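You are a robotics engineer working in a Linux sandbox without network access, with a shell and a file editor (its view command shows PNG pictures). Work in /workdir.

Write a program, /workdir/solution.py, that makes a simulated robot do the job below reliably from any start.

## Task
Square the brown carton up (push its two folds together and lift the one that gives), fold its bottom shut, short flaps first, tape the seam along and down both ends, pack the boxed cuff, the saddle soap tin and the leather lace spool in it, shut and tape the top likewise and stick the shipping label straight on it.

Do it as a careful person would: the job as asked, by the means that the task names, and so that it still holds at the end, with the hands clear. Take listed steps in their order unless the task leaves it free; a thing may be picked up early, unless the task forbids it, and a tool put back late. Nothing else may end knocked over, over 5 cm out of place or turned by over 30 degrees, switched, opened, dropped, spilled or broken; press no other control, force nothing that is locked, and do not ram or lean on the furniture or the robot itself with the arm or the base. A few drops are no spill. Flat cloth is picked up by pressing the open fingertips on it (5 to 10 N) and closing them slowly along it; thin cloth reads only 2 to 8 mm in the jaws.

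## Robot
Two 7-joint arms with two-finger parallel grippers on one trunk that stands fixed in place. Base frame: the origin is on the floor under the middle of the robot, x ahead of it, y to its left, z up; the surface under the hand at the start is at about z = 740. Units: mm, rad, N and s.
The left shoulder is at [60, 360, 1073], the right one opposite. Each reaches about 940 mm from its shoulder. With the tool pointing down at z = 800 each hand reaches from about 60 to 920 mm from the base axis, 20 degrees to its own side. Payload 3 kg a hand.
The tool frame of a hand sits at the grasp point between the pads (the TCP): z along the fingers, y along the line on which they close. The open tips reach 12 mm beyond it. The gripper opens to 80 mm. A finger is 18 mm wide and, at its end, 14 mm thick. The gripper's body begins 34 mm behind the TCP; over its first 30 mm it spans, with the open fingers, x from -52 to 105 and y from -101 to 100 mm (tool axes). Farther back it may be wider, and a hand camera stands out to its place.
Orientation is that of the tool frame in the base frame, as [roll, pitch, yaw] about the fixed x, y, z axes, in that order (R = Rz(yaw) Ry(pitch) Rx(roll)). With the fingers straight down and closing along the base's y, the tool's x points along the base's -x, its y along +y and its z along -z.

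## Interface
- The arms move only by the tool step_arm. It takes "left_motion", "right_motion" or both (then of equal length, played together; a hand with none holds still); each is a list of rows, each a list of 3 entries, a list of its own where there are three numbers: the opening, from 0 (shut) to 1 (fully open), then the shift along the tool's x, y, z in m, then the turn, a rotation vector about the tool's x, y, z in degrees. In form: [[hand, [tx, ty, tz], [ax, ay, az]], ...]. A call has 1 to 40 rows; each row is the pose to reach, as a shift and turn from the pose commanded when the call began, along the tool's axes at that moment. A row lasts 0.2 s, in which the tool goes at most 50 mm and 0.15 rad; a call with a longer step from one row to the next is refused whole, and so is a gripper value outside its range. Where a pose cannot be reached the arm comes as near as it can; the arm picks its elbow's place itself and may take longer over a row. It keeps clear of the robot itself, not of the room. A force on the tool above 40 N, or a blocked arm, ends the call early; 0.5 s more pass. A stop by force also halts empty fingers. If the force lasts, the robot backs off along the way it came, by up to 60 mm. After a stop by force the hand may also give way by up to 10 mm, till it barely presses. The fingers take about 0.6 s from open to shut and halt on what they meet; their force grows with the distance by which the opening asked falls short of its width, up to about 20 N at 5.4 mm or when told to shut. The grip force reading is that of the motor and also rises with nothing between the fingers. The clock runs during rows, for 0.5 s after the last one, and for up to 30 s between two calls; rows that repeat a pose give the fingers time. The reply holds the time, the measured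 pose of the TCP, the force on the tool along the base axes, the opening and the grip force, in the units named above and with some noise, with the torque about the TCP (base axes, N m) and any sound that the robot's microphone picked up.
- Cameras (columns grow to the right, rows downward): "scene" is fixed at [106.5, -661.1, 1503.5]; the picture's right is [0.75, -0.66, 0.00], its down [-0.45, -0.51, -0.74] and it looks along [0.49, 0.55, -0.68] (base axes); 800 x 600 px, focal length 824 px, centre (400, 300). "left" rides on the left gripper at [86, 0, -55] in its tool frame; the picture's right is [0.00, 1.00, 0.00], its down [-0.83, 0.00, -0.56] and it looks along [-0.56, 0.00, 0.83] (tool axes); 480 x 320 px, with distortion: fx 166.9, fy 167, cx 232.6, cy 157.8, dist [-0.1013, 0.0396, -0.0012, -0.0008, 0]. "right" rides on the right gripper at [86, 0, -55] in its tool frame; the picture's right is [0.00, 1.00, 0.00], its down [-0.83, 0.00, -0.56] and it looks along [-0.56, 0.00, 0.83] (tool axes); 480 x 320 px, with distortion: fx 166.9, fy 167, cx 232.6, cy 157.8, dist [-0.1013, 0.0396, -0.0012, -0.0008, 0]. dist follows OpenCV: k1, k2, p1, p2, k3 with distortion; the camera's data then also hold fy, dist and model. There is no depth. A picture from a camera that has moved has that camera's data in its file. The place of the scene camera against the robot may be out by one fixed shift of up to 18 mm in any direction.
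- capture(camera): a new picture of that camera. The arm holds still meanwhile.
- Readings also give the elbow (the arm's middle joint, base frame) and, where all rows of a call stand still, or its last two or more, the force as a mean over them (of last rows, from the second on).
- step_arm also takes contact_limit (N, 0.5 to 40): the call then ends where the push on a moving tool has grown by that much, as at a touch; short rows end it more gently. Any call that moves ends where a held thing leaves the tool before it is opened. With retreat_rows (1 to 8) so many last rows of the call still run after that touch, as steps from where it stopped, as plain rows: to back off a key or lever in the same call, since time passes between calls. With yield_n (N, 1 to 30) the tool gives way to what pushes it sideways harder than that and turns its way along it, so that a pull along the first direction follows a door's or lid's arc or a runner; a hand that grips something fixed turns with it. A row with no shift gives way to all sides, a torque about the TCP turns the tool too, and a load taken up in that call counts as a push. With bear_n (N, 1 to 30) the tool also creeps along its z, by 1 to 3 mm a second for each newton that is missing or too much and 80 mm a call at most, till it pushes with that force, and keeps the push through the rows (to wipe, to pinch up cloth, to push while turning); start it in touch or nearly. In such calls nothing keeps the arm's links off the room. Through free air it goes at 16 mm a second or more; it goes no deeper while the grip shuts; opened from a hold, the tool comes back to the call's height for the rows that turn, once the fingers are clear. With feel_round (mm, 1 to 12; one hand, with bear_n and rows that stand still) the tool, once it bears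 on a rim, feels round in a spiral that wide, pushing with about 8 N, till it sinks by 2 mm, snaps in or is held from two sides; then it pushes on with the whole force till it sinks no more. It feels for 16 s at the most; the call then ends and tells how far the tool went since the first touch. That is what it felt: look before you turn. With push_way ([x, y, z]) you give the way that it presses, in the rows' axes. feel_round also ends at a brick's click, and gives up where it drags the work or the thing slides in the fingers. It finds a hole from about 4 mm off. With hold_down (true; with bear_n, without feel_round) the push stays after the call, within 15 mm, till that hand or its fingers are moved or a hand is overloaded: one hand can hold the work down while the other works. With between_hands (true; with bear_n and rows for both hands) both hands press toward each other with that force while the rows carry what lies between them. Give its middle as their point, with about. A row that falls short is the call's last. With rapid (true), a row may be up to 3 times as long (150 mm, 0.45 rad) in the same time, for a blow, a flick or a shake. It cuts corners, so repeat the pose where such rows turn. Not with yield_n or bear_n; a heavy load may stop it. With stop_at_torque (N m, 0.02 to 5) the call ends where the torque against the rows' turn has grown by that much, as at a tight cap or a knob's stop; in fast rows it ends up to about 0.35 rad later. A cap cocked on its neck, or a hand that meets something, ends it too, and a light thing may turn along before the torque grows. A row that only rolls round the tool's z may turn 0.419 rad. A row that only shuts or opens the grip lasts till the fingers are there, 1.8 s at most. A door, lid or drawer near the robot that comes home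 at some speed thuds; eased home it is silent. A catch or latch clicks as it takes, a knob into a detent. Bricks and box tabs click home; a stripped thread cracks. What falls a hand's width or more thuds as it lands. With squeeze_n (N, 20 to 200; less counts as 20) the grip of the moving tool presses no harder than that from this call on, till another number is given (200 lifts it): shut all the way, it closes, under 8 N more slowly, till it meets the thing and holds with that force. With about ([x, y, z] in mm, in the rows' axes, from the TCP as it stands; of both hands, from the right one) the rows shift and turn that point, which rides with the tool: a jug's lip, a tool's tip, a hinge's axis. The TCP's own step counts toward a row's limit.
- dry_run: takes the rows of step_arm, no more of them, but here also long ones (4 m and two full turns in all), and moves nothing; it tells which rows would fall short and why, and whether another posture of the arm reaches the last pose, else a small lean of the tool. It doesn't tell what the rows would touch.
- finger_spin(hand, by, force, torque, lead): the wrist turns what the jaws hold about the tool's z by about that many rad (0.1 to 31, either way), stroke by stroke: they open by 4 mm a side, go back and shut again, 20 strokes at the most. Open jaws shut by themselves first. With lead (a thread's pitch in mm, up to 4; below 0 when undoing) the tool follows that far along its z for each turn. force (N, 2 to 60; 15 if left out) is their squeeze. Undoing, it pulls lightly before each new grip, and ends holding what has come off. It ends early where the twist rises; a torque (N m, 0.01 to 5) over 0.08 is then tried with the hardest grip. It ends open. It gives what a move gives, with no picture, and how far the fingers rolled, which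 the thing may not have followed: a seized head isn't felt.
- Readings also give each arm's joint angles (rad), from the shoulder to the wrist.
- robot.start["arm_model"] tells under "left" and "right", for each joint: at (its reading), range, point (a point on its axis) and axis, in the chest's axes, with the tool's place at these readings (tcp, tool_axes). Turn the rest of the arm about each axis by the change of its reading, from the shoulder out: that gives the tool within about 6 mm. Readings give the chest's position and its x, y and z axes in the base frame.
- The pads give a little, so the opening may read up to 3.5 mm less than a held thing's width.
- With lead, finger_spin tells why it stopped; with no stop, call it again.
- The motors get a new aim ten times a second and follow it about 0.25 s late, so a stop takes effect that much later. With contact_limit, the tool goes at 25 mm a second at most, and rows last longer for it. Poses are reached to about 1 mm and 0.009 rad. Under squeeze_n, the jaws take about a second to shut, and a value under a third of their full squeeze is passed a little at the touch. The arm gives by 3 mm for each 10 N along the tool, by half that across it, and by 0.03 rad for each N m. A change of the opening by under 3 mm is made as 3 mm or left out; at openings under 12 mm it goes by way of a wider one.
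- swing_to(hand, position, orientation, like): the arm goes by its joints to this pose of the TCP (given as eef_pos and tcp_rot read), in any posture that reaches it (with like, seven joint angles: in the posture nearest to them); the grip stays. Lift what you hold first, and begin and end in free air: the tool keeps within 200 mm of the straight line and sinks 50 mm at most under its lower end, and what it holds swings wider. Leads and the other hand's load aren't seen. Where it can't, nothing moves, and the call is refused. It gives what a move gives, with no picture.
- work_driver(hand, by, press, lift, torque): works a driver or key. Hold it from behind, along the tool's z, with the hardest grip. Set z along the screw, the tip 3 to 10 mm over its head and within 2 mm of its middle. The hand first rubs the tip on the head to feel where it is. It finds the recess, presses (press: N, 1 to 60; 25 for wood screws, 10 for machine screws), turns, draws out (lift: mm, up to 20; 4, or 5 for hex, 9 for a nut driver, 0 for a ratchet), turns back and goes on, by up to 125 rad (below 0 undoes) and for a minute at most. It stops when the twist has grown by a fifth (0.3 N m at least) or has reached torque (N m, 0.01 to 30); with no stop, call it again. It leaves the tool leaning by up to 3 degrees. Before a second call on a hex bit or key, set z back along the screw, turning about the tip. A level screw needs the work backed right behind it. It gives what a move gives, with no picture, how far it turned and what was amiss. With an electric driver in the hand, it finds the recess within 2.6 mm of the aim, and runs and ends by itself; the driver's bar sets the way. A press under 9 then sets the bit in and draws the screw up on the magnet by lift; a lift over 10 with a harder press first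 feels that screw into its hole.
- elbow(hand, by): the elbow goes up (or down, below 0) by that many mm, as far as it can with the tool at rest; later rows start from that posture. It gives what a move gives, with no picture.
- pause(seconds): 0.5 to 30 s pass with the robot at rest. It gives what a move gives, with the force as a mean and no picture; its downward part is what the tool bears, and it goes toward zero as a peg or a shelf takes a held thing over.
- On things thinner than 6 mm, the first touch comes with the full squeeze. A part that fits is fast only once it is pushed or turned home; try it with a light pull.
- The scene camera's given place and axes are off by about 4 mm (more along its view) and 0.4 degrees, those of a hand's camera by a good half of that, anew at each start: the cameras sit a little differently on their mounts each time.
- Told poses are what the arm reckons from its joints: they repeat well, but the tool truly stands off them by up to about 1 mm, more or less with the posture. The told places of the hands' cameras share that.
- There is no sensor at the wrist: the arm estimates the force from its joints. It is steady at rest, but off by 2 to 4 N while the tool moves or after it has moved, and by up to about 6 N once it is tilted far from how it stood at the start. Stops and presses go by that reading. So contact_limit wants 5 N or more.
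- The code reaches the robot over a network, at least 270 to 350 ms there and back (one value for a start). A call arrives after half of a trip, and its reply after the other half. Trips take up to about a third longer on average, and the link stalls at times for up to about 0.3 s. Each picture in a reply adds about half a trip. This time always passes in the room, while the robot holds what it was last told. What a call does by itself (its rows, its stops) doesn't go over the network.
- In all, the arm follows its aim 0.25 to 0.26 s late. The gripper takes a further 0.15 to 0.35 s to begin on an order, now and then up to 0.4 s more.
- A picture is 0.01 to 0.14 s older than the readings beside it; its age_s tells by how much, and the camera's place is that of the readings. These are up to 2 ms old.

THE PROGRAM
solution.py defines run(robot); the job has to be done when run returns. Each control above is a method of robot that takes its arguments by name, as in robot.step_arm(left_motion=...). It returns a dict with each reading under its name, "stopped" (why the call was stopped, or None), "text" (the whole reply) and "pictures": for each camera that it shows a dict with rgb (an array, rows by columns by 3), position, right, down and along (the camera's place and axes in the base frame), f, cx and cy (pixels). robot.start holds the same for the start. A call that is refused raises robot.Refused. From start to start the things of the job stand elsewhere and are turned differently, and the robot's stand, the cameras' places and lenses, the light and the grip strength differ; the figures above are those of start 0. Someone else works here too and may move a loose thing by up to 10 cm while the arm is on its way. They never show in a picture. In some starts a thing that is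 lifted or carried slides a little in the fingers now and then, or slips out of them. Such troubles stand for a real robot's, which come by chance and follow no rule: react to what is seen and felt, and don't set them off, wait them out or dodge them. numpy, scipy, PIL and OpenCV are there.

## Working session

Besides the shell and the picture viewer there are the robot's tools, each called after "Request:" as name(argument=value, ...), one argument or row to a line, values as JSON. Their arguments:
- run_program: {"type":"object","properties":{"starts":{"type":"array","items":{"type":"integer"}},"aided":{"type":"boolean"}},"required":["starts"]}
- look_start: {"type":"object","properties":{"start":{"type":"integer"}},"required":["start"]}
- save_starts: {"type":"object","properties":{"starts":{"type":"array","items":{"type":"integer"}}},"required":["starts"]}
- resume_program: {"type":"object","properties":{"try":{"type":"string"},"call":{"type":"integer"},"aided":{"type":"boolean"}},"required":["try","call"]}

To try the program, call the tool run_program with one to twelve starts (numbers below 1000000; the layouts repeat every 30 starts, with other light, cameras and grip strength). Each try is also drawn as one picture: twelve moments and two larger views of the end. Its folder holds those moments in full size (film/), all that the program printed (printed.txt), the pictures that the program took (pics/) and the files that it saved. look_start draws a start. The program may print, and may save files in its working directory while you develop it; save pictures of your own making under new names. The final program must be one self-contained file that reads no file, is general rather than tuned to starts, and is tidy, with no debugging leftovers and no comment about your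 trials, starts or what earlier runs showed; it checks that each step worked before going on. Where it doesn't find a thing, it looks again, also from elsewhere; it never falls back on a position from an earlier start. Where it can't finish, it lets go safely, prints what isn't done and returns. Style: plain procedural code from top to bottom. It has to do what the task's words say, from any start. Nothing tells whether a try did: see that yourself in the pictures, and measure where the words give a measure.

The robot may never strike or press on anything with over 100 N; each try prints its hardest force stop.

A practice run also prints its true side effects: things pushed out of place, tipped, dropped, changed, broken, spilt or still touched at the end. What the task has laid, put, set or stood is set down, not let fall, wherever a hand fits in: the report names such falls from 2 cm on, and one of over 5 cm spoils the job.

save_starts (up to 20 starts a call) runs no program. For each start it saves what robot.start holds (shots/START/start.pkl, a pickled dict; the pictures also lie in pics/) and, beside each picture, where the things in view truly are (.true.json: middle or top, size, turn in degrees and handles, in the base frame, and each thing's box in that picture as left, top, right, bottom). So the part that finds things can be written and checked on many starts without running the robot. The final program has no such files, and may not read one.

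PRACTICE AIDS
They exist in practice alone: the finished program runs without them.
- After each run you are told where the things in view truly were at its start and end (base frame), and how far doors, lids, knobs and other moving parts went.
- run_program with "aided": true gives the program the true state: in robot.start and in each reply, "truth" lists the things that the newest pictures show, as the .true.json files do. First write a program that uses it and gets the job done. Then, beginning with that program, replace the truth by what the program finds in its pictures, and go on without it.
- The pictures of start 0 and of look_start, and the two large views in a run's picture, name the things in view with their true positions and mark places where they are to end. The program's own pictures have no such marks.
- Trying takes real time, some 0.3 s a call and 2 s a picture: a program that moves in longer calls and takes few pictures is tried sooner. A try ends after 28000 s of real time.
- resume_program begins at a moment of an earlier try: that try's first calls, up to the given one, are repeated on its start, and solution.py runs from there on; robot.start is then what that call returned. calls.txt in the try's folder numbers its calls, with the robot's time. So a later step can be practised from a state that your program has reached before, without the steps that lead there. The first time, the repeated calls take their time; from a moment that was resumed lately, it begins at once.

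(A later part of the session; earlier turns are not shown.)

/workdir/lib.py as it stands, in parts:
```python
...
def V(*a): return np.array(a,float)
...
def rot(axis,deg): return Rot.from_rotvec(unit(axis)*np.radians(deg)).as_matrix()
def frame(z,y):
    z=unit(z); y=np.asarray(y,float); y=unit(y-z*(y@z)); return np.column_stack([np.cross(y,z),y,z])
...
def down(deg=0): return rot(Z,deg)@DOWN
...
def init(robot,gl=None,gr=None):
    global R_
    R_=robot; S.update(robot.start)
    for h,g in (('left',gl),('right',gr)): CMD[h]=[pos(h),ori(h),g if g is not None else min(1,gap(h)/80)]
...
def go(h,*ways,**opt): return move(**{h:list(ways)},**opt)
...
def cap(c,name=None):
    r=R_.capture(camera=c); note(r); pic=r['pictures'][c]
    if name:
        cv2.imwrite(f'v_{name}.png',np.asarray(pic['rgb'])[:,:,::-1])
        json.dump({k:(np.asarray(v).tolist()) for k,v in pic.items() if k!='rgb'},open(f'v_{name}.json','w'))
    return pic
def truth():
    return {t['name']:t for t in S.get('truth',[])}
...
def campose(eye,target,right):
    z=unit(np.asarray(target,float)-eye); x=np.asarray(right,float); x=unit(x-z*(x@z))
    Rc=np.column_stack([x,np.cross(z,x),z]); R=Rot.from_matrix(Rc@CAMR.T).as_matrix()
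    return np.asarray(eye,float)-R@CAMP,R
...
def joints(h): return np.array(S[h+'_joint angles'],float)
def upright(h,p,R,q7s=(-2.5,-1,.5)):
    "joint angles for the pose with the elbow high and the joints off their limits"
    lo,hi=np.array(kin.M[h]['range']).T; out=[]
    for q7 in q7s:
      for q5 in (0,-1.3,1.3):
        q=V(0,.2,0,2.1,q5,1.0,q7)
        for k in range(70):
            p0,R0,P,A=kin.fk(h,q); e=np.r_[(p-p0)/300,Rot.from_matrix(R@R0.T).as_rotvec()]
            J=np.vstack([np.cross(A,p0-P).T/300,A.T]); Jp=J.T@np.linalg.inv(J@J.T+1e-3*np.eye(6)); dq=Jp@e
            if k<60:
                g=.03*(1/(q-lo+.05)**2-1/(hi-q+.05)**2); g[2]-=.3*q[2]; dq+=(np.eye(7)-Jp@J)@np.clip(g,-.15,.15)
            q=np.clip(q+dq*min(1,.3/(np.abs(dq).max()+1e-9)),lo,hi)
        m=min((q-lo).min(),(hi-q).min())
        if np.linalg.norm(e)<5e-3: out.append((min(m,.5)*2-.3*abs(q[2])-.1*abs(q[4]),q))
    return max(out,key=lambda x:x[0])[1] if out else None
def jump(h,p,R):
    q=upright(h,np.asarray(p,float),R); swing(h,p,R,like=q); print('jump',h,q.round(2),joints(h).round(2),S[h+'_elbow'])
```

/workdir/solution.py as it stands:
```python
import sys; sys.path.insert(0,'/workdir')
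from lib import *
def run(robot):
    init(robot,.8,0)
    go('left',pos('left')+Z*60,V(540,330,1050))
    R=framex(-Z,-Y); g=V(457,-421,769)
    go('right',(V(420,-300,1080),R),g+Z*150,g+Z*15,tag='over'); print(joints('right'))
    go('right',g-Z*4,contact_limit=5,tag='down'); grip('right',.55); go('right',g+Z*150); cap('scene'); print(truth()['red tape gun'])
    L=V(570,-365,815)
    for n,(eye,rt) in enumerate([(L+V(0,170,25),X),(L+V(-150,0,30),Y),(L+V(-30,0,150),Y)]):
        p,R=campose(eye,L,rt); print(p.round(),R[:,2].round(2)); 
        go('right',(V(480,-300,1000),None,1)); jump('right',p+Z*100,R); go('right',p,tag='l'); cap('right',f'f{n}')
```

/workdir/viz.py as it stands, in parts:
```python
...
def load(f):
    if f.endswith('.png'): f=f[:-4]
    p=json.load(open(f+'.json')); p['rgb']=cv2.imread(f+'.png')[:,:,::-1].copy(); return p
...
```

```bash
cd /workdir; cat kin.py viz.py mont.py last.sh; ls runs; tail -12 runs/027_start26/calls.txt
```

```text
import numpy as np,pickle
from scipy.spatial.transform import Rotation as Rot
M=pickle.load(open('/workdir/shots/0/start.pkl','rb'))['arm_model']
CH=np.array([0,0,1073.])
def rm(a,t):
    K=np.array([[0,-a[2],a[1]],[a[2],0,-a[0]],[-a[1],a[0],0]]); return np.eye(3)+np.sin(t)*K+(1-np.cos(t))*K@K
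def fk(h,q):
    m=M[h]; R=np.eye(3); t=np.zeros(3); P=[];A=[]
    for i in range(7):
        a=np.array(m['axis'][i]); a/=np.linalg.norm(a); p=np.array(m['point'][i])
        P.append(R@p+t+CH); A.append(R@a)
        Ri=rm(a,q[i]-m['at'][i]); t=R@(p-Ri@p)+t; R=R@Ri
    return R@np.array(m['tcp'])+t+CH,R@np.array(m['tool_axes']).T,np.array(P),np.array(A)
def ik(h,p,R,q,it=60,centre=0.0):
    q=np.array(q,float); lo,hi=np.array(M[h]['range']).T
    for k in range(it):
        p0,R0,P,A=fk(h,q); e=np.r_[(p-p0)/300,Rot.from_matrix(R@R0.T).as_rotvec()]
        J=np.vstack([np.cross(A,p0-P).T/300,A.T]); Jp=J.T@np.linalg.inv(J@J.T+1e-3*np.eye(6))
        dq=Jp@e
        if centre and k<it-8:
            g=1/(q-lo+.05)**2-1/(hi-q+.05)**2; dq+=(np.eye(7)-Jp@J)@np.clip(g*centre,-.1,.1)
        elif np.linalg.norm(e)<1e-4: break
        q=np.clip(q+dq*min(1,.3/(np.abs(dq).max()+1e-9)),lo,hi)
    return q,np.linalg.norm(e),min((q-lo).min(),(hi-q).min())
def best(h,p,R,n=6,seed=0):
    rs=np.random.RandomState(seed); out=[]
    for k in range(n):
        q0=np.array(M[h]['at'])+(rs.randn(7)*[.6,.3,.6,.3,1,.6,1.2] if k else 0)
        q,e,m=ik(h,p,R,q0,centre=.05)
        if e<5e-3: out.append((m,q))
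    return max(out,key=lambda x:x[0]) if out else (-1,None)
import numpy as np,cv2,json
def load(f):
    if f.endswith('.png'): f=f[:-4]
    p=json.load(open(f+'.json')); p['rgb']=cv2.imread(f+'.png')[:,:,::-1].copy(); return p
def project(pic,P):
    d=np.asarray(P,float)-np.array(pic['position'])
    z=d@np.array(pic['along']); zz=np.where(z>1,z,1); x=d@np.array(pic['right'])/zz; y=d@np.array(pic['down'])/zz
    r2=x*x+y*y; bad=(z<=1)|(r2>4.5)
    if pic.get('dist') is not None:
        k1,k2,p1,p2,k3=pic['dist']; k=1+r2*(k1+r2*(k2+r2*k3))
        x,y=x*k+2*p1*x*y+p2*(r2+2*x*x),y*k+p1*(r2+2*y*y)+2*p2*x*y
    uv=np.stack([pic['cx']+pic['f']*x,pic['cy']+pic.get('fy',pic['f'])*y],-1)
    uv[bad]=-1000
    return uv
def ray(pic,u,v):
    K=np.array([[pic['f'],0,pic['cx']],[0,pic.get('fy',pic['f']),pic['cy']],[0,0,1]])
    x,y=cv2.undistortPointsIter(np.array([[[u,v]]],float),K,np.array(pic.get('dist',[0]*5),float),None,None,(3,50,1e-9))[0,0]
    d=x*np.array(pic['right'])+y*np.array(pic['down'])+np.array(pic['along']); return d/np.linalg.norm(d)
def hit(pic,u,v,z):
    d=ray(pic,u,v); p=np.array(pic['position']); return p+d*(z-p[2])/d[2]
def plane(pic,o,a,b,ra,rb,s,step=10):
    A,B=np.meshgrid(np.arange(ra[0],ra[1],1/s),np.arange(rb[0],rb[1],1/s))
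    P=np.array(o,float)+A[...,None]*np.array(a,float)+B[...,None]*np.array(b,float)
    uv=project(pic,P).astype(np.float32)
    im=cv2.remap(pic['rgb'],uv[...,0],uv[...,1],cv2.INTER_CUBIC)[:,:,::-1].copy()
    if step:
        for t in np.arange(np.ceil(ra[0]/step)*step,ra[1],step):
            for w in np.arange(np.ceil(rb[0]/step)*step,rb[1],step): cv2.circle(im,(int((t-ra[0])*s),int((w-rb[0])*s)),1,(0,255,255),-1)
            cv2.putText(im,str(int(t)),(int((t-ra[0])*s)-8,10),0,.35,(0,255,0),1)
        for w in np.arange(np.ceil(rb[0]/step)*step,rb[1],step): cv2.putText(im,str(int(w)),(0,int((w-rb[0])*s)+3),0,.35,(0,255,0),1)
    return im
import sys,cv2,numpy as np,glob
# mont.py cols scale files...
cols=int(sys.argv[1]); sc=float(sys.argv[2]); fs=sys.argv[3:]
ims=[]
for f in fs:
    crop=None
    if ':' in f: f,c=f.split(':'); crop=[int(x) for x in c.split(',')]
    im=cv2.imread(f)
    if crop: im=im[crop[1]:crop[3],crop[0]:crop[2]]
    if ims: s=min(W/im.shape[1],H/im.shape[0])
    else: s=sc; W=int(im.shape[1]*s); H=int(im.shape[0]*s)
    im=cv2.resize(im,(min(W,int(im.shape[1]*s)),min(H,int(im.shape[0]*s))),interpolation=cv2.INTER_CUBIC if s>1 else cv2.INTER_AREA)
    t=np.zeros((H,W,3),np.uint8); t[:im.shape[0],:im.shape[1]]=im
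    cv2.putText(t,f.split('/')[-1][:-4],(4,14),0,.5,(0,255,0),1); ims.append(t)
while len(ims)%cols: ims.append(np.zeros_like(ims[0]))
cv2.imwrite('/workdir/tmp/a.png',np.vstack([np.hstack(ims[i:i+cols]) for i in range(0,len(ims),cols)]))
ls -d /workdir/runs/* | sort | tail -1
003_start26
004_start26
005_start26
006_start26
007_start26
008_start26
009_start26
010_start26
011_start26
012_start26
013_start26
014_start26
015_start26
016_start26
017_start26
018_start26
019_start26
020_start26
021_start26
022_start26
023_start26
024_start26
025_start26
026_start26
027_start26
144 306.8 s step_arm
145 309.2 s step_arm
146 312.7 s step_arm
147 313.2 s capture
148 316.2 s step_arm
149 323.1 s step_arm
150 324.9 s step_arm
151 327.3 s step_arm
152 329.1 s step_arm
153 329.5 s capture
154 332.1 s step_arm
155 338.7 s swing_to
```

```bash
cd /workdir; cat runs/027_start26/printed.txt | tail -20; ls runs/027_start26; for r in 009 010 012 015 017 018 021 024 026; do echo "=== $r"; cat runs/${r}_start26/solution.py; done
```

```text
[323] over R p=[456.1, -420.1, 783.3] e=[-0.9, 0.9, -0.7] a=0.7 F=[0.3, 3.4, -2.5] g=21.9 
[ 0.105  0.284 -0.19   2.69   0.272  0.169 -1.918]
[325] down R p=[456.6, -421.4, 769.2] e=[0.0, 0.0, 0.0] a=0.0 F=[-1.3, 2.1, -0.5] g=21.9  STOP:stopped in row 1 (right hand): the force on the tool changed by as much as was asked; the 
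{'name': 'red tape gun', 'centre': [439.0, -382.0, 769.0], 'size': [307.0, 125.0, 58.0], 'yaw': 90.0, 'tilt': 0, 'foot_top_z': [740.0, 798.0], 'handles': [[457.0, -475.0, 769.0]]}
[ 570. -294.  866.] [ 0.   -0.74 -0.67]
Traceback (most recent call last):
  File "solution.py", line 12, in run
    go('right',(V(480,-300,1000),None,1)); jump('right',p+Z*100,R); go('right',p,tag='l'); cap('right',f'f{n}')
                                           ~~~~^^^^^^^^^^^^^^^^^^^
  File "/workdir/lib.py", line 146, in jump
    q=upright(h,np.asarray(p,float),R); swing(h,p,R,like=q); print('jump',h,q.round(2),joints(h).round(2),S[h+'_elbow'])
                                                                            ^^^^^^^
AttributeError: 'NoneType' object has no attribute 'round'
calls.txt
film
film.png
pics
printed.txt
solution.py
=== 009
import sys; sys.path.insert(0,'/workdir')
from lib import *
def run(robot):
    init(robot)
    C=V(500,20,740); u=-Y
    P=C-u*75
    go('left',(P+Z*100,down(),1)); go('left',P+Z*32); go('left',P,contact_limit=8,tag='touch')
    P=pos('left')-Z*2
    go('left',P,hold=2,tag='press')
    go('left',(P,down(20)),w=.05,tag='turn');carton()
    go('left',(P,down(0)),w=.05,tag='turn');carton()
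    go('left',P+V(-30,50,0),v=10,tag='slide');carton()
    go('left',pos('left')+Z*100); cap('scene'); carton()
    t=truth()['brown carton']; u=rot(Z,t['yaw'])@X; C=V(*t['centre'][:2],740)+u*75; v=np.cross(Z,u)
    RL=framex(unit(-Z+u*0.36),-u); RR=frame(unit(-Z-u*0.16),-u)
    if RR[0,0]>0: RR=RR@rot(Z,180)
    move(left=[(C-u*200+Z*120,RL,.6)],right=[(C+u*175+Z*120,RR,.5)],tag='over')
    move(left=[(C-u*200+Z*18)],right=[(C+u*172+Z*30)],tag='low')
    go('left',C-u*192+Z*16.5)
    go('right',C+u*172,contact_limit=5,tag='tr'); 
    p=pos('right')+Z*1
    go('right',p)
    go('right',p-u*30,contact_limit=10,tag='push'); carton(); cap('scene','a')
    p0=pos('right')
    arc=lambda a,d=0: p0-u*(150*(1-np.cos(np.radians(a))))+Z*150*np.sin(np.radians(a))-d*(u*np.cos(np.radians(a))+Z*np.sin(np.radians(a)))
    go('right',arc(0,4),tag='sq')
    for a in (5,10,20,30,45,60,75):
        go('right',arc(a,4 if a<25 else 2),v=8,tag=str(a)); cap('scene','c%d'%a); carton()
=== 010
import sys; sys.path.insert(0,'/workdir')
from lib import *
def run(robot):
    init(robot,gr=.5)
    u=rot(Z,-86)@X
    a0=77; p0=pos('right'); e=lambda a:(u*np.cos(np.radians(a))+Z*np.sin(np.radians(a)))
    H=p0-150*e(a0)
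    arc=lambda a,d=0: H+(150-d)*e(a)
    go('right',arc(82,6),hold=2,tag='press');carton()
    go('left',pos('left')-u*60+Z*150,tag='away');carton()
    go('left',pos('left')-u*100+Z*50)
    a=82
    for top in (110,130,150,165):
        go('right',*[arc(x,6) for x in np.arange(a,top+.1,4)],arc(top,6),tag=str(top));carton()
        go('right',*[arc(x,4) for x in np.arange(top,top-31,-5)],tag='back30');carton()
        go('right',*[arc(x,4) for x in np.arange(top-30,max(85,top-50)-1,-5)],tag='back50') if top>120 else 0;carton()
        a=max(85,top-50)
    cap('scene','a')
    go('right',*[arc(x,-5) for x in np.arange(a,79,-5)],tag='back');carton()
    go('right',pos('right')+Z*40+u*40); cap('scene','b');carton(); pause(20);carton()
=== 012
import sys; sys.path.insert(0,'/workdir')
from lib import *
def run(robot):
    init(robot)
    u=rot(Z,-85)@X; v=np.cross(Z,u); c=V(472,165.5,819); k=-u
    r0=rot(k,-35)@Z; off=Z*30
    L,Rr=sqposes(c+Z*130,u,Z,170)
    move(left=[(L[0],down(),.8),L],right=[(Rr[0],down(),0),Rr],tag='pre')
    both([sqposes(c+Z*20,u,r0,135,off=off),sqposes(c,u,r0,116,off=off)],tag='near'); print(S['left_joint angles'],S['right_joint angles'])
    H=102
    both([sqposes(c,u,r0,H,off=off)],v=4,hold=2,tag='sq');carton();cap('left','l');cap('right','r')
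    ps=[sqposes(c+Z*20,u,r0,H,off=off)]
    for a in range(5,91,5):
        Q=rot(k,a); h=127*np.sin(np.radians(a))+79*np.cos(np.radians(a))
        ps.append(sqposes(V(c[0],c[1]-40*a/90,740+h+15),u,Q@r0,H,off=Q@off))
    both(ps[:10],tag='half');cap('scene','a');carton()
    both(ps[10:],tag='full');cap('scene','b');carton(); print(S['left_joint angles'],S['right_joint angles'])
    c2=V(c[0],c[1]-40,867)
    both([sqposes(c2,u,Q@r0,H,off=Q@off)],v=5,hold=2,tag='down');carton()
    both([sqposes(c2,u,Q@r0,135,off=Q@off),sqposes(c2+Z*120,u,Z,170)],v=15,tag='off');cap('scene','c');carton()
    for n,t in truth().items():
        if 'carton' in n: print(n,t.get('centre'),t.get('pivot'),t.get('handles'))
=== 015
import sys; sys.path.insert(0,'/workdir')
from lib import *
def run(robot):
    init(robot,gr=0)
    c=V(472,124.5,913); u=rot(Z,-84)@X; v=np.cross(Z,u)
    t=np.radians(18); ga=np.radians(15)
    def ps(phi,r,back=0):
        out=[]; a=np.radians(phi)
        for d in (-u,u):
            dd=d*np.cos(ga)+v*np.sin(ga)
            R=framex(-dd*np.sin(t)-Z*np.cos(t),-v*np.cos(ga)+d*np.sin(ga))
            e=-d*np.sin(a)+Z*np.cos(a); n=d*np.cos(a)+Z*np.sin(a)
            out.append((fingerat(c+d*106.7+e*r+n*(2+back),R,n,-d),R,1))
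        return out
    p=ps(0,68,back=15)
    both([[(q[0]+Z*60,q[1],1) for q in p],p],tag='pre'); cap('scene'); carton()
    rr=lambda a: np.interp(a,[0,20,45,70,90,135],[66,58,48,40,36,42])
    for lo,hi in ((0,30),(30,60),(60,90),(90,120),(120,130),(130,140)):
        r=both([ps(a,rr(a)) for a in range(lo,hi+1,10)],v=15,tag=f'fold{hi}'); carton()
        if r['stopped']: break
    cap('scene','a')
    move(left=[pos('left')+Z*130],right=[pos('right')+Z*130],tag='up'); cap('scene','b'); carton()
=== 017
import sys; sys.path.insert(0,'/workdir')
from lib import *
def run(robot):
    init(robot,1,1)
    c=V(472,125,913); u=rot(Z,-85)@X; v=np.cross(Z,u)
    ga=np.radians(15)
    def ps(phi,r,back=0,t=18):
        out=[]; a=np.radians(phi); t=np.radians(t)
        for d in (-u,u):
            dd=d*np.cos(ga)+v*np.sin(ga)
            R=framex(-dd*np.sin(t)-Z*np.cos(t),-v*np.cos(ga)+d*np.sin(ga))
            e=-d*np.sin(a)+Z*np.cos(a); n=d*np.cos(a)+Z*np.sin(a)
            out.append((fingerat(c+d*106.7+e*r+n*(2+back),R,n,-d),R,1))
        return out
    cap('scene')
    def rel(tag):
        both([ps(a,38) for a in (120,90,60)],v=20); carton('  '+tag)
    both([ps(a,38) for a in (60,90,120,140)],v=20,tag='140'); carton(); rel('again')
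    both([ps(a,38) for a in (90,120,140)],v=20); pause(20); status('held'); carton(); rel('held 20 s')
    for top in (150,160,170):
        r=both([ps(a,38,t=8) for a in range(90,top+1,10)],v=12,tag=str(top)); carton(); rel('rest')
        if r['stopped']: break
    move(left=[pos('left')+Z*100],right=[pos('right')+Z*100],tag='up'); cap('scene','c'); carton()
=== 018
import sys; sys.path.insert(0,'/workdir')
from lib import *
def run(robot):
    init(robot,1,1)
    c=V(470.5,126.5,917); u=rot(Z,-84)@X; v=np.cross(Z,u)
    R=framex(-Z,-u)
    p=c-v*76.7+Z*50
    move(left=[V(450,420,1100)],right=[(V(470,-30,1080),None,.5)],tag='clear')
    go('right',(p+Z*80,R),p,tag='at'); grip('right',0,tag='grip'); print(S['right_joint angles'])
    c2=V(500,100,917)
    ways=[(p+Z*12,R)]
    for k in range(1,7):
        Q=rot(Z,84*k/6); ways.append((c+(c2-c)*k/6+Q@(p-c)+Z*12,Q@R))
    ways.append(ways[-1][0]-Z*12)
    go('right',*ways,tag='turned'); print(S['right_joint angles']); cap('scene','a'); carton()
    grip('right',.5); go('right',pos('right')+Z*80,tag='up'); carton(); print(box())
    c,u=box(); c[2]=917; v=np.cross(Z,u)
    if v[1]<0: v=-v
    t=np.radians(25)
    def ps(phi,r,back=0):
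        out=[]; a=np.radians(phi)
        for d in (v,-v):
            R=framex(-d*np.sin(t)-Z*np.cos(t),-X+v*v[0])
            e=-d*np.sin(a)+Z*np.cos(a); n=d*np.cos(a)+Z*np.sin(a)
            out.append((fingerat(c+d*76.7+e*r+n*(2+back),R,n,-d),R,1))
        return out
    p=ps(0,68,back=15)
    both([[(q[0]+Z*60,q[1],1) for q in p],p],tag='pre'); cap('scene'); carton()
    rr=lambda a: np.interp(a,[0,20,45,70,90,135],[66,58,46,34,26,26])
    for lo,hi in ((0,20),(20,30),(30,60),(60,80),(80,90),(90,100)):
        r=both([ps(a,rr(a)) for a in range(lo,hi+1,10)],v=15,tag=f'fold{hi}'); carton()
        if r['stopped']: break
    cap('scene','b')
    move(left=[pos('left')+Z*100+v*30],right=[pos('right')+Z*100-v*30],tag='up'); cap('scene','c'); carton()
=== 021
import sys; sys.path.insert(0,'/workdir')
from lib import *
def run(robot):
    init(robot,1,0)
    c=V(498.5,101,919); s=-X
    jump('left',V(420,100,1030),down()); cap('left')
    go('left',(V(420,100,975),None,.8)); go('left',(V(420,100,955),None,.7),(V(420,100,940),None,.5),(V(420,100,933),None,.4),v=6,hold=3,tag='l'); carton()
    go('left',V(420,100,928),v=3,hold=3,tag='l'); carton()
    go('left',V(420,100,925),v=3,hold=3,tag='l'); carton()
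    th=85
    go('right',gunpose(c+V(60,-150,100),s,th),gunpose(c+V(90,0,40),s,th),hold=3,tag='up')
    cap('left','a')
    go('right',gunpose(c+V(90,0,0),s,th),contact_limit=10,tag='touch'); cap('left','b'); carton()
    p=pos('right'); print(gunpose(c+V(90,0,12),s,th)[0]-p)
    go('right',p-Z*3,hold=3,tag='more'); carton()
    go('right',p-Z*3+s*60,v=6,hold=3,tag='drag'); cap('left','c'); carton()
    go('right',p+Z*30+s*60,v=6,hold=3,tag='lift'); cap('left','d'); carton(); print(list(truth()))
=== 024
import sys; sys.path.insert(0,'/workdir')
from lib import *
def run(robot):
    init(robot,.4,0)
    c=V(498.5,103,919); s=-X
    cap('left')
    go('left',pos('left')+V(-10,0,8),pos('left')+V(-40,30,20),V(400,330,1020),tag='l')
    go('right',*[gunpose(c+V(x,0,8),s,th) for x,th in((28,85),(10,70),(-10,55),(-50,45))],v=8,w=.05,hold=2,tag='roll'); cap('scene'); carton()
    RL=framex(unit(V(0,-1,-1.2)),Y)
    go('left',(V(540,300,1020),RL),(V(540,165,960),RL,.8),tag='l')
    go('left',V(540,165,926),v=6,hold=2,tag='l'); cap('left','a')
    go('right',gunpose(c+V(-105,0,8),s,40),v=8,hold=2,tag='edge'); carton()
    e=c+V(-108,0,0)
    go('right',*[gunpose(e+(s*np.sin(a)+Z*np.cos(a))*7,s,35) for a in np.radians([30,60,90])],v=4,hold=2,tag='round'); carton(); cap('left','b')
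    go('right',gunpose(e+s*5-Z*55,s,35),v=6,hold=2,tag='down'); carton(); cap('scene','c')
    for th in (45,55,65,75):
        go('right',gunpose(e+s*5-Z*55,s,th),w=.05,hold=2,tag=f'th{th}'); carton()
    cap('scene','d')
    go('right',gunpose(e+s*40-Z*70,s,75),v=6,hold=2,tag='away'); carton()
    go('right',gunpose(e+s*60+Z*50-Y*100,s,75),v=20,hold=2,tag='away'); carton()
    go('left',V(540,165,1000),V(500,300,1020),campose(V(330,230,1030),V(420,103,890),-X-Y)); cap('left','e');cap('scene','f')
=== 026
import sys; sys.path.insert(0,'/workdir')
from lib import *
def run(robot):
    init(robot,.8,0)
    c=V(498.5,103,919); s=-X
    CMD['left'][0]=V(540,165,927)
    e=V(390,103,919)
    def g(a,h,th,tag,**o):
        go('right',gunpose(e+s*a+Z*h,s,th),hold=2,tag=tag,**{'v':6,'w':.05,**o}); print('   T',torque('right'))
    g(-5,9,40,'edge'); g(8,9,40,'past'); g(14,4,38,'past'); g(13,-4,36,'below'); g(8,-8,36,'in'); g(4,-12,36,'in'); g(1,-16,36,'in'); g(1,-30,36,'down')
    g(1,-58,36,'down')
    for th in (42,48,54): g(4,-58,th,f'th{th}')
    g(40,-58,54,'away')
    go('right',gunpose(e+s*60+Z*50-Y*150,s,75),v=20,hold=2,tag='away'); cap('scene','e'); carton()
```

View /workdir/start0/pics/000_scene.png

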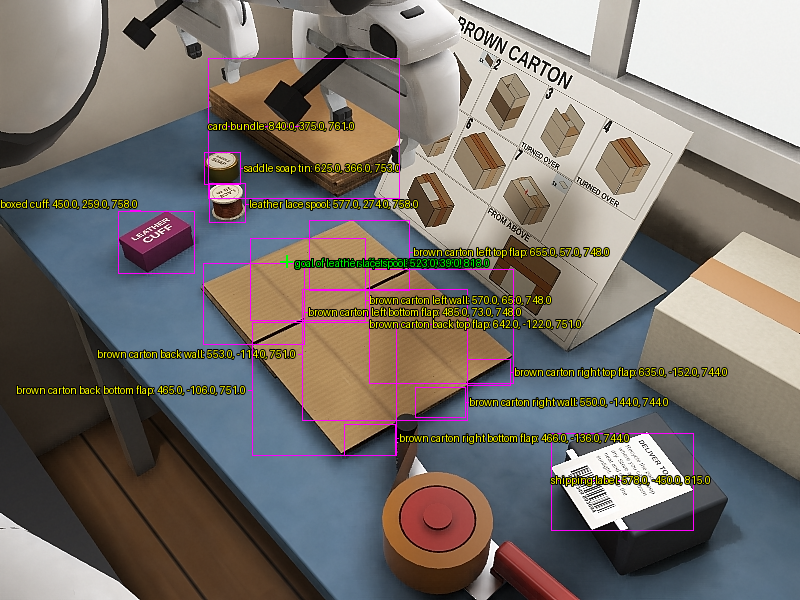

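```bash
cd /workdir; python3 - <<'E'
import json
for s in (26,0):
    T=json.load(open(f'shots/{s}/pics/000_scene.true.json'))
    for t in (T if isinstance(T,list) else T['things']):
        if 'carton' not in t['name']: print(s,t)
E
cat > solution.py <<'E'
import sys; sys.path.insert(0,'/workdir')
from lib import *
def run(robot):
    init(robot,.8,.55)
    cap('scene'); t=truth()['shipping label']; print(t)
    L=V(*t['centre'])
    for n,(eye,rt) in enumerate([(L+V(-30,170,45),-X),(L+V(-170,0,60),-Y),(L+V(-30,0,150),-Y)]):
        p,R=campose(eye,L+V(-30,0,0),rt); print(p.round(),R[:,2].round(2), upright('right',p,R))
        p,R=campose(eye,L+V(-30,0,0),-rt); print(p.round(),R[:,2].round(2), upright('right',p,R))
E
```

```text
26 {'name': 'boxed cuff', 'centre': [588.0, 428.0, 758.0], 'size': [85.0, 55.0, 36.0], 'yaw': -116.0, 'tilt': 0, 'foot_top_z': [740.0, 776.0], 'box': [255, 278, 292, 307]}
26 {'name': 'saddle soap tin', 'centre': [660.0, 239.0, 753.0], 'size': [54.0, 54.0, 27.0], 'yaw': -30.0, 'tilt': 0, 'foot_top_z': [740.0, 767.0], 'box': [333, 270, 351, 288]}
26 {'name': 'leather lace spool', 'centre': [465.0, 386.0, 758.0], 'size': [50.0, 50.0, 36.0], 'yaw': 152.0, 'tilt': 0, 'foot_top_z': [740.0, 776.0], 'box': [264, 315, 287, 338]}
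26 {'name': 'shipping label', 'centre': [610.0, -365.0, 815.0], 'size': [76.0, 114.0, 0.0], 'yaw': -90.0, 'tilt': 0, 'foot_top_z': [814.0, 816.0], 'box': [534, 271, 571, 302]}
26 {'name': 'red tape gun', 'centre': [440.0, -381.0, 769.0], 'size': [307.0, 125.0, 58.0], 'yaw': 90.0, 'tilt': 0, 'foot_top_z': [740.0, 798.0], 'handles': [[457.0, -475.0, 769.0]], 'box': [502, 318, 630, 372]}
26 {'name': 'label feeder', 'centre': [636.0, -365.0, 777.0], 'size': [120.0, 118.0, 75.0], 'yaw': -90.0, 'tilt': 0, 'foot_top_z': [740.0, 815.0], 'box': [518, 265, 575, 310]}
0 {'name': 'boxed cuff', 'centre': [450.0, 259.0, 758.0], 'size': [85.0, 55.0, 36.0], 'yaw': 8.0, 'tilt': 0, 'foot_top_z': [740.0, 776.0], 'box': [118, 211, 194, 273]}
0 {'name': 'saddle soap tin', 'centre': [625.0, 366.0, 753.0], 'size': [54.0, 54.0, 27.0], 'yaw': -76.0, 'tilt': 0, 'foot_top_z': [740.0, 767.0], 'box': [204, 152, 240, 184]}
0 {'name': 'leather lace spool', 'centre': [577.0, 274.0, 758.0], 'size': [50.0, 50.0, 36.0], 'yaw': -180.0, 'tilt': 0, 'foot_top_z': [740.0, 776.0], 'box': [209, 183, 245, 222]}
0 {'name': 'shipping label', 'centre': [578.0, -450.0, 815.0], 'size': [76.0, 114.0, 0.0], 'yaw': -109.0, 'tilt': 0, 'foot_top_z': [814.0, 816.0], 'box': [551, 433, 693, 530]}
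0 {'name': 'card bundle', 'centre': [840.0, 375.0, 761.0], 'size': [365.0, 248.0, 42.0], 'yaw': -90.0, 'tilt': 0, 'foot_top_z': [740.0, 782.0], 'box': [208, 58, 399, 198]}
```

Request:
resume_program(
  try="027_start26",
  call=153,
  aided=true,
)

```text
start 26: the program ran to its end; ended at 330 s after 1 calls; force stops 0; side effects: none; picture: runs/028_start26/film.png
truly, at the start (base frame, mm): brown carton middle [500.0, 95.0, 742.0], turned -90.0 degrees; boxed cuff middle [588.0, 428.0, 758.0], turned -116.0 degrees; brown carton inside top [455.0, 95.0, 818.0], turned -90.0 degrees; saddle soap tin middle [660.0, 239.0, 753.0], turned -30.0 degrees; leather lace spool middle [465.0, 386.0, 758.0], turned 152.0 degrees; shipping label middle [610.0, -365.0, 815.0], turned -90.0 degrees; brown carton back wall middle [500.0, -55.0, 751.0], turned to 178.0 degrees (shut 90.0, open 0.0); brown carton back bottom flap middle [411.0, -55.0, 751.0], turned to 0.0 degrees (shut 90.0, open 0.0); brown carton back top flap middle [589.0, -55.0, 751.0], turned to 0.0 degrees (shut 90.0, open 0.0); red tape gun middle [440.0, -381.0, 769.0], turned 90.0 degrees; brown carton front bottom flap middle [411.0, 95.0, 742.0], turned to 0.0 degrees (shut 90.0, open 0.0); brown carton front top flap middle [589.0, 95.0, 742.0], turned to 0.0 degrees (shut 90.0, open 0.0); brown carton left wall middle [500.0, 125.0, 748.0], turned to 2.0 degrees (shut 90.0, open 0.0); label feeder middle [636.0, -365.0, 777.0], turned -90.0 degrees; brown carton left bottom flap middle [415.0, 125.0, 748.0], turned to 0.0 degrees (shut 90.0, open 0.0); brown carton left top flap middle [585.0, 125.0, 748.0], turned to 0.0 degrees (shut 90.0, open 0.0)
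truly, at the end (base frame, mm): brown carton middle [496.0, 26.0, 866.0], turned 0.0 degrees; boxed cuff middle [588.0, 428.0, 758.0], turned -116.0 degrees; brown carton inside top [496.0, 103.0, 911.0], turned 0.0 degrees; saddle soap tin middle [660.0, 239.0, 753.0], turned -30.0 degrees; leather lace spool middle [465.0, 385.0, 758.0], turned 153.0 degrees; shipping label middle [610.0, -365.0, 815.0], turned -90.0 degrees; red tape gun middle [439.0, -382.0, 769.0], turned 90.0 degrees; brown carton back bottom flap middle [502.0, 142.0, 917.0], turned to 90.4 degrees (shut 90.0, open 0.0); brown carton back wall middle [502.0, 180.0, 866.0], turned to 92.5 degrees (shut 90.0, open 0.0); label feeder middle [636.0, -365.0, 777.0], turned -90.0 degrees; brown carton left bottom flap middle [430.0, 101.0, 912.0], turned to 92.4 degrees (shut 90.0, open 0.0); brown carton right wall middle [606.0, 104.0, 866.0], turned to 87.5 degrees (shut 90.0, open 0.0); brown carton front bottom flap middle [496.0, 64.0, 917.0], turned to 90.2 degrees (shut 90.0, open 0.0); brown carton back top flap middle [502.0, 179.0, 778.0], turned to 1.7 degrees (shut 90.0, open 0.0); brown carton left wall middle [392.0, 103.0, 866.0], turned to 87.5 degrees (shut 90.0, open 0.0); brown carton right top flap middle [606.0, 103.0, 782.0], turned to 0.0 degrees (shut 90.0, open 0.0)
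truly, parts that move: brown carton back wall turns from 90 (shut) to 0 (open) degrees: 178 at the start, 92.5 to 178 on the way, 92.5 at the end; brown carton back bottom flap turns from 90 (shut) to 0 (open) degrees: 0 at the start, 0 to 90.4 on the way, 90.4 at the end; brown carton back top flap turns from 90 (shut) to 0 (open) degrees: 0 at the start, 0 to 1.8 on the way, 1.7 at the end; brown carton front bottom flap turns from 90 (shut) to 0 (open) degrees: 0 at the start, 0 to 90.2 on the way, 90.2 at the end; brown carton front top flap turns from 90 (shut) to 0 (open) degrees: 0 at the start, -0.1 to 0 on the way, 0 at the end; brown carton left wall turns from 90 (shut) to 0 (open) degrees: 2 at the start, 2 to 87.5 on the way, 87.5 at the end; brown carton left bottom flap turns from 90 (shut) to 0 (open) degrees: 0 at the start, 0 to 92.4 on the way, 92.4 at the end; brown carton left top flap turns from 90 (shut) to 0 (open) degrees: 0 at the start, 0 to 0 on the way, -0 at the end
{'name': 'shipping label', 'centre': [610.0, -365.0, 815.0], 'size': [76.0, 114.0, 0.0], 'yaw': -90.0, 'tilt': 0, 'foot_top_z': [814.0, 816.0]}
[ 580. -275.  797.] [ 0.   -0.94  0.33] [ 0.60600477  1.20322752 -0.04798843  1.47725132 -1.16946219  2.08981025
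 -0.46922907]
[ 580. -296.  875.] [ 0.   -0.66 -0.75] [ 1.51975599  1.02890436 -1.2401279   2.17214068  0.37365492  0.86812963
  1.63958733]
[ 510. -365.  801.] [0.98 0.   0.19] [-0.97464259  0.99792454  0.49933071  2.64294842  2.41117818  1.82442727
 -0.60551349]
[ 542. -365.  875.] [ 0.54  0.   -0.84] [ 0.55930502  0.24300332 -0.42714873  2.36238576  2.4642229   0.01095393
 -2.28985151]
[ 539. -365.  871.] [ 0.56  0.   -0.83] [ 0.09634949  0.23436564 -0.13318219  2.76149579 -0.10194721 -0.44803733
 -3.05987364]
[ 621. -365.  871.] [-0.56  0.   -0.83] [-3.27969006e-03  6.46317603e-01 -5.10434406e-03  1.62218011e+00
 -1.46207043e-03  1.46672048e+00 -7.68325001e-03]
```

```bash
cd /workdir; cat > solution.py <<'E'
import sys; sys.path.insert(0,'/workdir')
from lib import *
def run(robot):
    init(robot,.8,1)
    L=V(610,-365,815)
    for n,(eye,rt) in enumerate([(L+V(-40,150,15),X),(L+V(-170,0,60),Y),(L+V(-30,0,150),Y)]):
        p,R=campose(eye,L+V(-40,0,0),rt); print(p.round(),R[:,2].round(2))
        go('right',(V(500,-330,1020),None,1)); jump('right',p+Z*100,R); go('right',p,tag='l'); cap('right',f'f{n}')
E
```

```text
(no output)
```

Request:
resume_program(
  try="027_start26",
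  call=153,
  aided=true,
)

```text
start 26: the program crashed; ended at 338 s after 2 calls; force stops 0; side effects: none; picture: runs/029_start26/film.png
truly, at the start (base frame, mm): brown carton middle [500.0, 95.0, 742.0], turned -90.0 degrees; boxed cuff middle [588.0, 428.0, 758.0], turned -116.0 degrees; brown carton inside top [455.0, 95.0, 818.0], turned -90.0 degrees; saddle soap tin middle [660.0, 239.0, 753.0], turned -30.0 degrees; leather lace spool middle [465.0, 386.0, 758.0], turned 152.0 degrees; shipping label middle [610.0, -365.0, 815.0], turned -90.0 degrees; brown carton back wall middle [500.0, -55.0, 751.0], turned to 178.0 degrees (shut 90.0, open 0.0); brown carton back bottom flap middle [411.0, -55.0, 751.0], turned to 0.0 degrees (shut 90.0, open 0.0); brown carton back top flap middle [589.0, -55.0, 751.0], turned to 0.0 degrees (shut 90.0, open 0.0); red tape gun middle [440.0, -381.0, 769.0], turned 90.0 degrees; brown carton front bottom flap middle [411.0, 95.0, 742.0], turned to 0.0 degrees (shut 90.0, open 0.0); brown carton front top flap middle [589.0, 95.0, 742.0], turned to 0.0 degrees (shut 90.0, open 0.0); brown carton left wall middle [500.0, 125.0, 748.0], turned to 2.0 degrees (shut 90.0, open 0.0); label feeder middle [636.0, -365.0, 777.0], turned -90.0 degrees; brown carton left bottom flap middle [415.0, 125.0, 748.0], turned to 0.0 degrees (shut 90.0, open 0.0); brown carton left top flap middle [585.0, 125.0, 748.0], turned to 0.0 degrees (shut 90.0, open 0.0)
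truly, at the end (base frame, mm): brown carton middle [496.0, 26.0, 866.0], turned 0.0 degrees; boxed cuff middle [588.0, 428.0, 758.0], turned -116.0 degrees; brown carton inside top [496.0, 103.0, 911.0], turned 0.0 degrees; saddle soap tin middle [660.0, 239.0, 753.0], turned -30.0 degrees; leather lace spool middle [465.0, 385.0, 758.0], turned 153.0 degrees; shipping label middle [610.0, -365.0, 815.0], turned -90.0 degrees; label feeder middle [636.0, -365.0, 777.0], turned -90.0 degrees; brown carton back bottom flap middle [502.0, 142.0, 917.0], turned to 90.4 degrees (shut 90.0, open 0.0); brown carton back wall middle [502.0, 180.0, 866.0], turned to 92.5 degrees (shut 90.0, open 0.0); red tape gun middle [439.0, -382.0, 769.0], turned 90.0 degrees; brown carton left bottom flap middle [430.0, 101.0, 912.0], turned to 92.4 degrees (shut 90.0, open 0.0); brown carton right wall middle [606.0, 104.0, 866.0], turned to 87.5 degrees (shut 90.0, open 0.0); brown carton front bottom flap middle [496.0, 64.0, 917.0], turned to 90.2 degrees (shut 90.0, open 0.0); brown carton back top flap middle [502.0, 179.0, 778.0], turned to 1.7 degrees (shut 90.0, open 0.0); brown carton left wall middle [392.0, 103.0, 866.0], turned to 87.5 degrees (shut 90.0, open 0.0); brown carton right top flap middle [606.0, 103.0, 782.0], turned to 0.0 degrees (shut 90.0, open 0.0)
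truly, parts that move: brown carton back wall turns from 90 (shut) to 0 (open) degrees: 178 at the start, 92.5 to 178 on the way, 92.5 at the end; brown carton back bottom flap turns from 90 (shut) to 0 (open) degrees: 0 at the start, 0 to 90.4 on the way, 90.4 at the end; brown carton back top flap turns from 90 (shut) to 0 (open) degrees: 0 at the start, 0 to 1.7 on the way, 1.7 at the end; brown carton front bottom flap turns from 90 (shut) to 0 (open) degrees: 0 at the start, 0 to 90.2 on the way, 90.2 at the end; brown carton front top flap turns from 90 (shut) to 0 (open) degrees: 0 at the start, 0 to 0 on the way, 0 at the end; brown carton left wall turns from 90 (shut) to 0 (open) degrees: 2 at the start, 2 to 87.5 on the way, 87.5 at the end; brown carton left bottom flap turns from 90 (shut) to 0 (open) degrees: 0 at the start, 0 to 92.4 on the way, 92.4 at the end; brown carton left top flap turns from 90 (shut) to 0 (open) degrees: 0 at the start, 0 to 0 on the way, 0 at the end
[ 570. -312.  861.] [-0.   -0.77 -0.64]
Traceback (most recent call last):
  File "solution.py", line 8, in run
    go('right',(V(500,-330,1020),None,1)); jump('right',p+Z*100,R); go('right',p,tag='l'); cap('right',f'f{n}')
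                                           ~~~~^^^^^^^^^^^^^^^^^^^
  File "/workdir/lib.py", line 146, in jump
    q=upright(h,np.asarray(p,float),R); swing(h,p,R,like=q); print('jump',h,q.round(2),joints(h).round(2),S[h+'_elbow'])
                                                                            ^^^^^^^
AttributeError: 'NoneType' object has no attribute 'round'
```

```bash
cd /workdir; d=$(./last.sh); python3 mont.py 2 1.6 $d/v_f*.png
```

```text
[ WARN:0@0.010] global loadsave.cpp:275 findDecoder imread_('/workdir/runs/029_start26/v_f*.png'): can't open/read file: check file path/integrity
Traceback (most recent call last):
  File "/workdir/mont.py", line 11, in <module>
    else: s=sc; W=int(im.shape[1]*s); H=int(im.shape[0]*s)
                      ^^^^^^^^
AttributeError: 'NoneType' object has no attribute 'shape'
```

View /workdir/tmp/a.png

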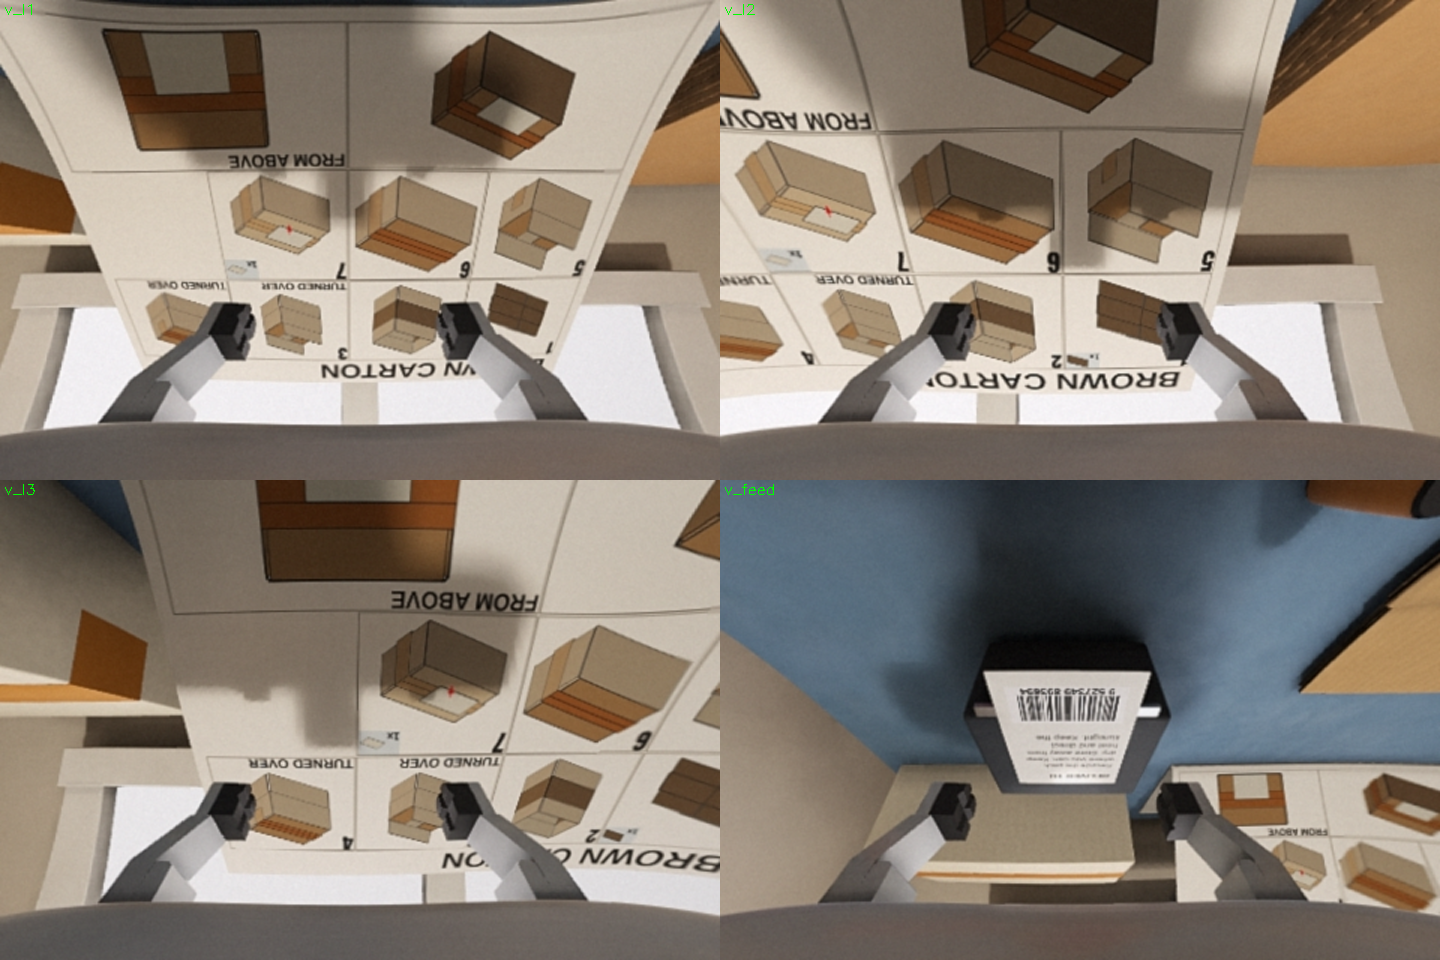

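```bash
cd /workdir; sed -i 's/^import sys,cv2,numpy as np,glob/import sys,cv2,numpy as np,glob,os\nif os.path.exists("\/workdir\/tmp\/a.png"): os.remove("\/workdir\/tmp\/a.png")/' mont.py
sed -i 's/q7s=(-2.5,-1,.5)/q7s=(-2.5,-.8,1.2)/; s/print(.jump.,h,q.round(2),/print("jump",h,None if q is None else q.round(2),/' lib.py
python3 - <<'E'
from lib import *
for pit in (45,60,70):
  for yaw in (-30,0,30,90):
    for sg in (1,-1):
        a=rot(Z,yaw)@X; p=np.radians(pit)
        R=frame(a*np.cos(p)-Z*np.sin(p),sg*(a*np.sin(p)+Z*np.cos(p)))
        for P in ([(460,-365,825),(560,-465,825)] if yaw!=90 else [(450,0,860)]):
            q=upright('right',V(*P),R); print(pit,yaw,'cam',R[:,0].round(1),P,None if q is None else q.round(2))
E
```

```text
45 -30 cam [0.5 0.9 0. ] (460, -365, 825) [ 0.05  0.13 -0.    2.72 -2.33  0.56 -1.87]
45 -30 cam [0.5 0.9 0. ] (560, -465, 825) [-0.28  0.34  0.07  2.38 -2.52  0.41 -1.95]
45 -30 cam [-0.5 -0.9 -0. ] (460, -365, 825) [ 0.03  0.13  0.02  2.72 -2.33  0.56  1.27]
45 -30 cam [-0.5 -0.9 -0. ] (560, -465, 825) [-0.34  0.34  0.12  2.38 -2.51  0.42  1.17]
45 0 cam [-0.  1.  0.] (460, -365, 825) None
45 0 cam [-0.  1.  0.] (560, -465, 825) [-0.06  0.34 -0.13  2.37  2.7   0.38 -1.26]
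45 0 cam [ 0. -1. -0.] (460, -365, 825) [ 1.83  1.22 -1.19  2.82  2.72  0.84 -3.08]
45 0 cam [ 0. -1. -0.] (560, -465, 825) [ 1.21  1.06 -1.22  2.51  2.51  0.9  -3.39]
45 30 cam [-0.5  0.9 -0. ] (460, -365, 825) [-0.08  0.13 -0.    2.72  2.29  0.57 -1.26]
45 30 cam [-0.5  0.9 -0. ] (560, -465, 825) [-0.27  0.34 -0.01  2.4   1.9   0.57 -1.01]
45 30 cam [ 0.5 -0.9  0. ] (460, -365, 825) [-1.86  1.22  1.07  2.64 -2.45  0.31 -0.81]
45 30 cam [ 0.5 -0.9  0. ] (560, -465, 825) [-1.53  1.01  0.9   2.26 -2.02 -0.06 -1.04]
45 90 cam [-1.  0.  0.] (450, 0, 860) [ 0.66  0.29  0.01  2.37  1.66  0.59 -0.85]
45 90 cam [ 1. -0.  0.] (450, 0, 860) None
60 -30 cam [0.5 0.9 0. ] (460, -365, 825) [-0.09  0.15  0.    2.64 -2.12  0.25 -2.2 ]
60 -30 cam [0.5 0.9 0. ] (560, -465, 825) [-0.35  0.37  0.03  2.31 -2.03  0.12 -2.51]
60 -30 cam [-0.5 -0.9 -0. ] (460, -365, 825) [-0.1   0.15  0.02  2.64 -2.11  0.25  0.94]
60 -30 cam [-0.5 -0.9 -0. ] (560, -465, 825) [-0.39  0.37  0.07  2.31 -2.02  0.13  0.62]
60 0 cam [-0.  1.  0.] (460, -365, 825) None
60 0 cam [-0.  1.  0.] (560, -465, 825) [ 0.02  0.39 -0.11  2.28  2.17  0.09 -0.65]
60 0 cam [ 0. -1. -0.] (460, -365, 825) [ 1.65  0.84 -1.27  2.73  2.25  0.61 -3.1 ]
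60 0 cam [ 0. -1. -0.] (560, -465, 825) [-0.96  0.52  0.55  2.23 -2.33  0.01  0.23]
60 30 cam [-0.5  0.9 -0. ] (460, -365, 825) [ 0.06  0.15 -0.01  2.64  2.08  0.26 -0.93]
60 30 cam [-0.5  0.9 -0. ] (560, -465, 825) [-0.15  0.34 -0.02  2.38  1.54  0.33 -0.59]
60 30 cam [ 0.5 -0.9  0. ] (460, -365, 825) [-1.45  0.65  1.    2.57 -2.28  0.08 -0.45]
60 30 cam [ 0.5 -0.9  0. ] (560, -465, 825) [-1.27  0.62  0.79  2.5  -0.68 -0.07 -2.04]
60 90 cam [-1.  0.  0.] (450, 0, 860) [ 0.75  0.28 -0.    2.36  1.26  0.4  -0.42]
60 90 cam [ 1. -0.  0.] (450, 0, 860) [-0.44  0.6   1.01  2.48 -0.29  0.08 -2.43]
70 -30 cam [0.5 0.9 0. ] (460, -365, 825) [-0.18  0.17  0.01  2.66 -1.66  0.12 -2.72]
70 -30 cam [0.5 0.9 0. ] (560, -465, 825) [ 0.43  0.42 -0.44  2.46  0.89 -0.01  1.25]
70 -30 cam [-0.5 -0.9 -0. ] (460, -365, 825) [-0.19  0.17  0.02  2.66 -1.66  0.12  0.42]
70 -30 cam [-0.5 -0.9 -0. ] (560, -465, 825) [-0.39  0.36  0.04  2.41 -1.2   0.08 -0.21]
70 0 cam [-0.  1.  0.] (460, -365, 825) [ 0.35  0.24 -0.15  2.53  2.2  -0.05 -0.42]
70 0 cam [-0.  1.  0.] (560, -465, 825) [ 0.02  0.36 -0.07  2.41  1.21  0.04  0.33]
70 0 cam [ 0. -1. -0.] (460, -365, 825) [-0.42  0.25  0.19  2.53 -2.2  -0.05  0.39]
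70 0 cam [ 0. -1. -0.] (560, -465, 825) [-0.06  0.36  0.    2.42  1.15  0.02 -2.77]
70 30 cam [-0.5  0.9 -0. ] (460, -365, 825) [ 0.15  0.17 -0.02  2.66  1.64  0.13 -0.43]
70 30 cam [-0.5  0.9 -0. ] (560, -465, 825) [-0.11  0.34 -0.04  2.4   1.08  0.26 -0.13]
70 30 cam [ 0.5 -0.9  0. ] (460, -365, 825) [-0.61  0.31  0.24  2.57 -1.8  -0.21 -0.66]
70 30 cam [ 0.5 -0.9  0. ] (560, -465, 825) [-1.05  0.47  0.72  2.5  -0.24  0.07 -2.28]
70 90 cam [-1.  0.  0.] (450, 0, 860) [ 0.77  0.27 -0.01  2.38  0.82  0.35  0.  ]
70 90 cam [ 1. -0.  0.] (450, 0, 860) [ 0.67  0.27  0.09  2.39  0.77  0.33 -3.11]
```

```bash
cd /workdir; cat > solution.py <<'E'
import sys; sys.path.insert(0,'/workdir')
from lib import *
def lab(tag=''):
    t=truth().get('shipping label'); print('   ',tag,t and {k:v for k,v in t.items() if k!='name'})
def run(robot):
    init(robot,.8,1)
    E=V(553,-365,815); a=X; p=np.radians(60)
    zt=a*np.cos(p)-Z*np.sin(p); R=frame(zt,a*np.sin(p)+Z*np.cos(p))
    tip=lambda d,h:E+a*d+Z*h-12*zt
    go('right',(V(500,-365,1000),None,1)); go('right',(V(500,-365,1000),down(0),.4)); print(joints('right'))
    go('right',(V(500,-365,1000),R,.4),tag='pitched'); print(joints('right'))
    go('left',(V(480,250,1050)))
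    pc,Rc=campose(V(560,-130,1000),E,-X); print(upright('left',pc,Rc))
    pc,Rc=campose(V(560,-130,1000),E,X); print(upright('left',pc,Rc))
    go('right',tip(-10,50),tip(-10,0),hold=2,tag='front'); print(joints('right')); cap('right','a'); lab()
    go('right',tip(14,0),v=6,hold=2,tag='in'); cap('right','b'); lab()
    go('right',(tip(14,1),None,.28),(tip(14,2),None,.16),(tip(14,3),None,0),hold=5,tag='shut'); cap('right','c'); lab(); cap('scene','c2')
    go('right',tip(14,15),v=4,hold=2,tag='lift'); cap('right','d'); lab()
    go('right',tip(-10,40),v=4,hold=2,tag='lift'); cap('right','e'); lab(); cap('scene','e2')
    go('right',tip(-30,120),v=8,hold=2,tag='lift'); cap('right','f'); lab(); cap('scene','f2')
E
```

```text
(no output)
```

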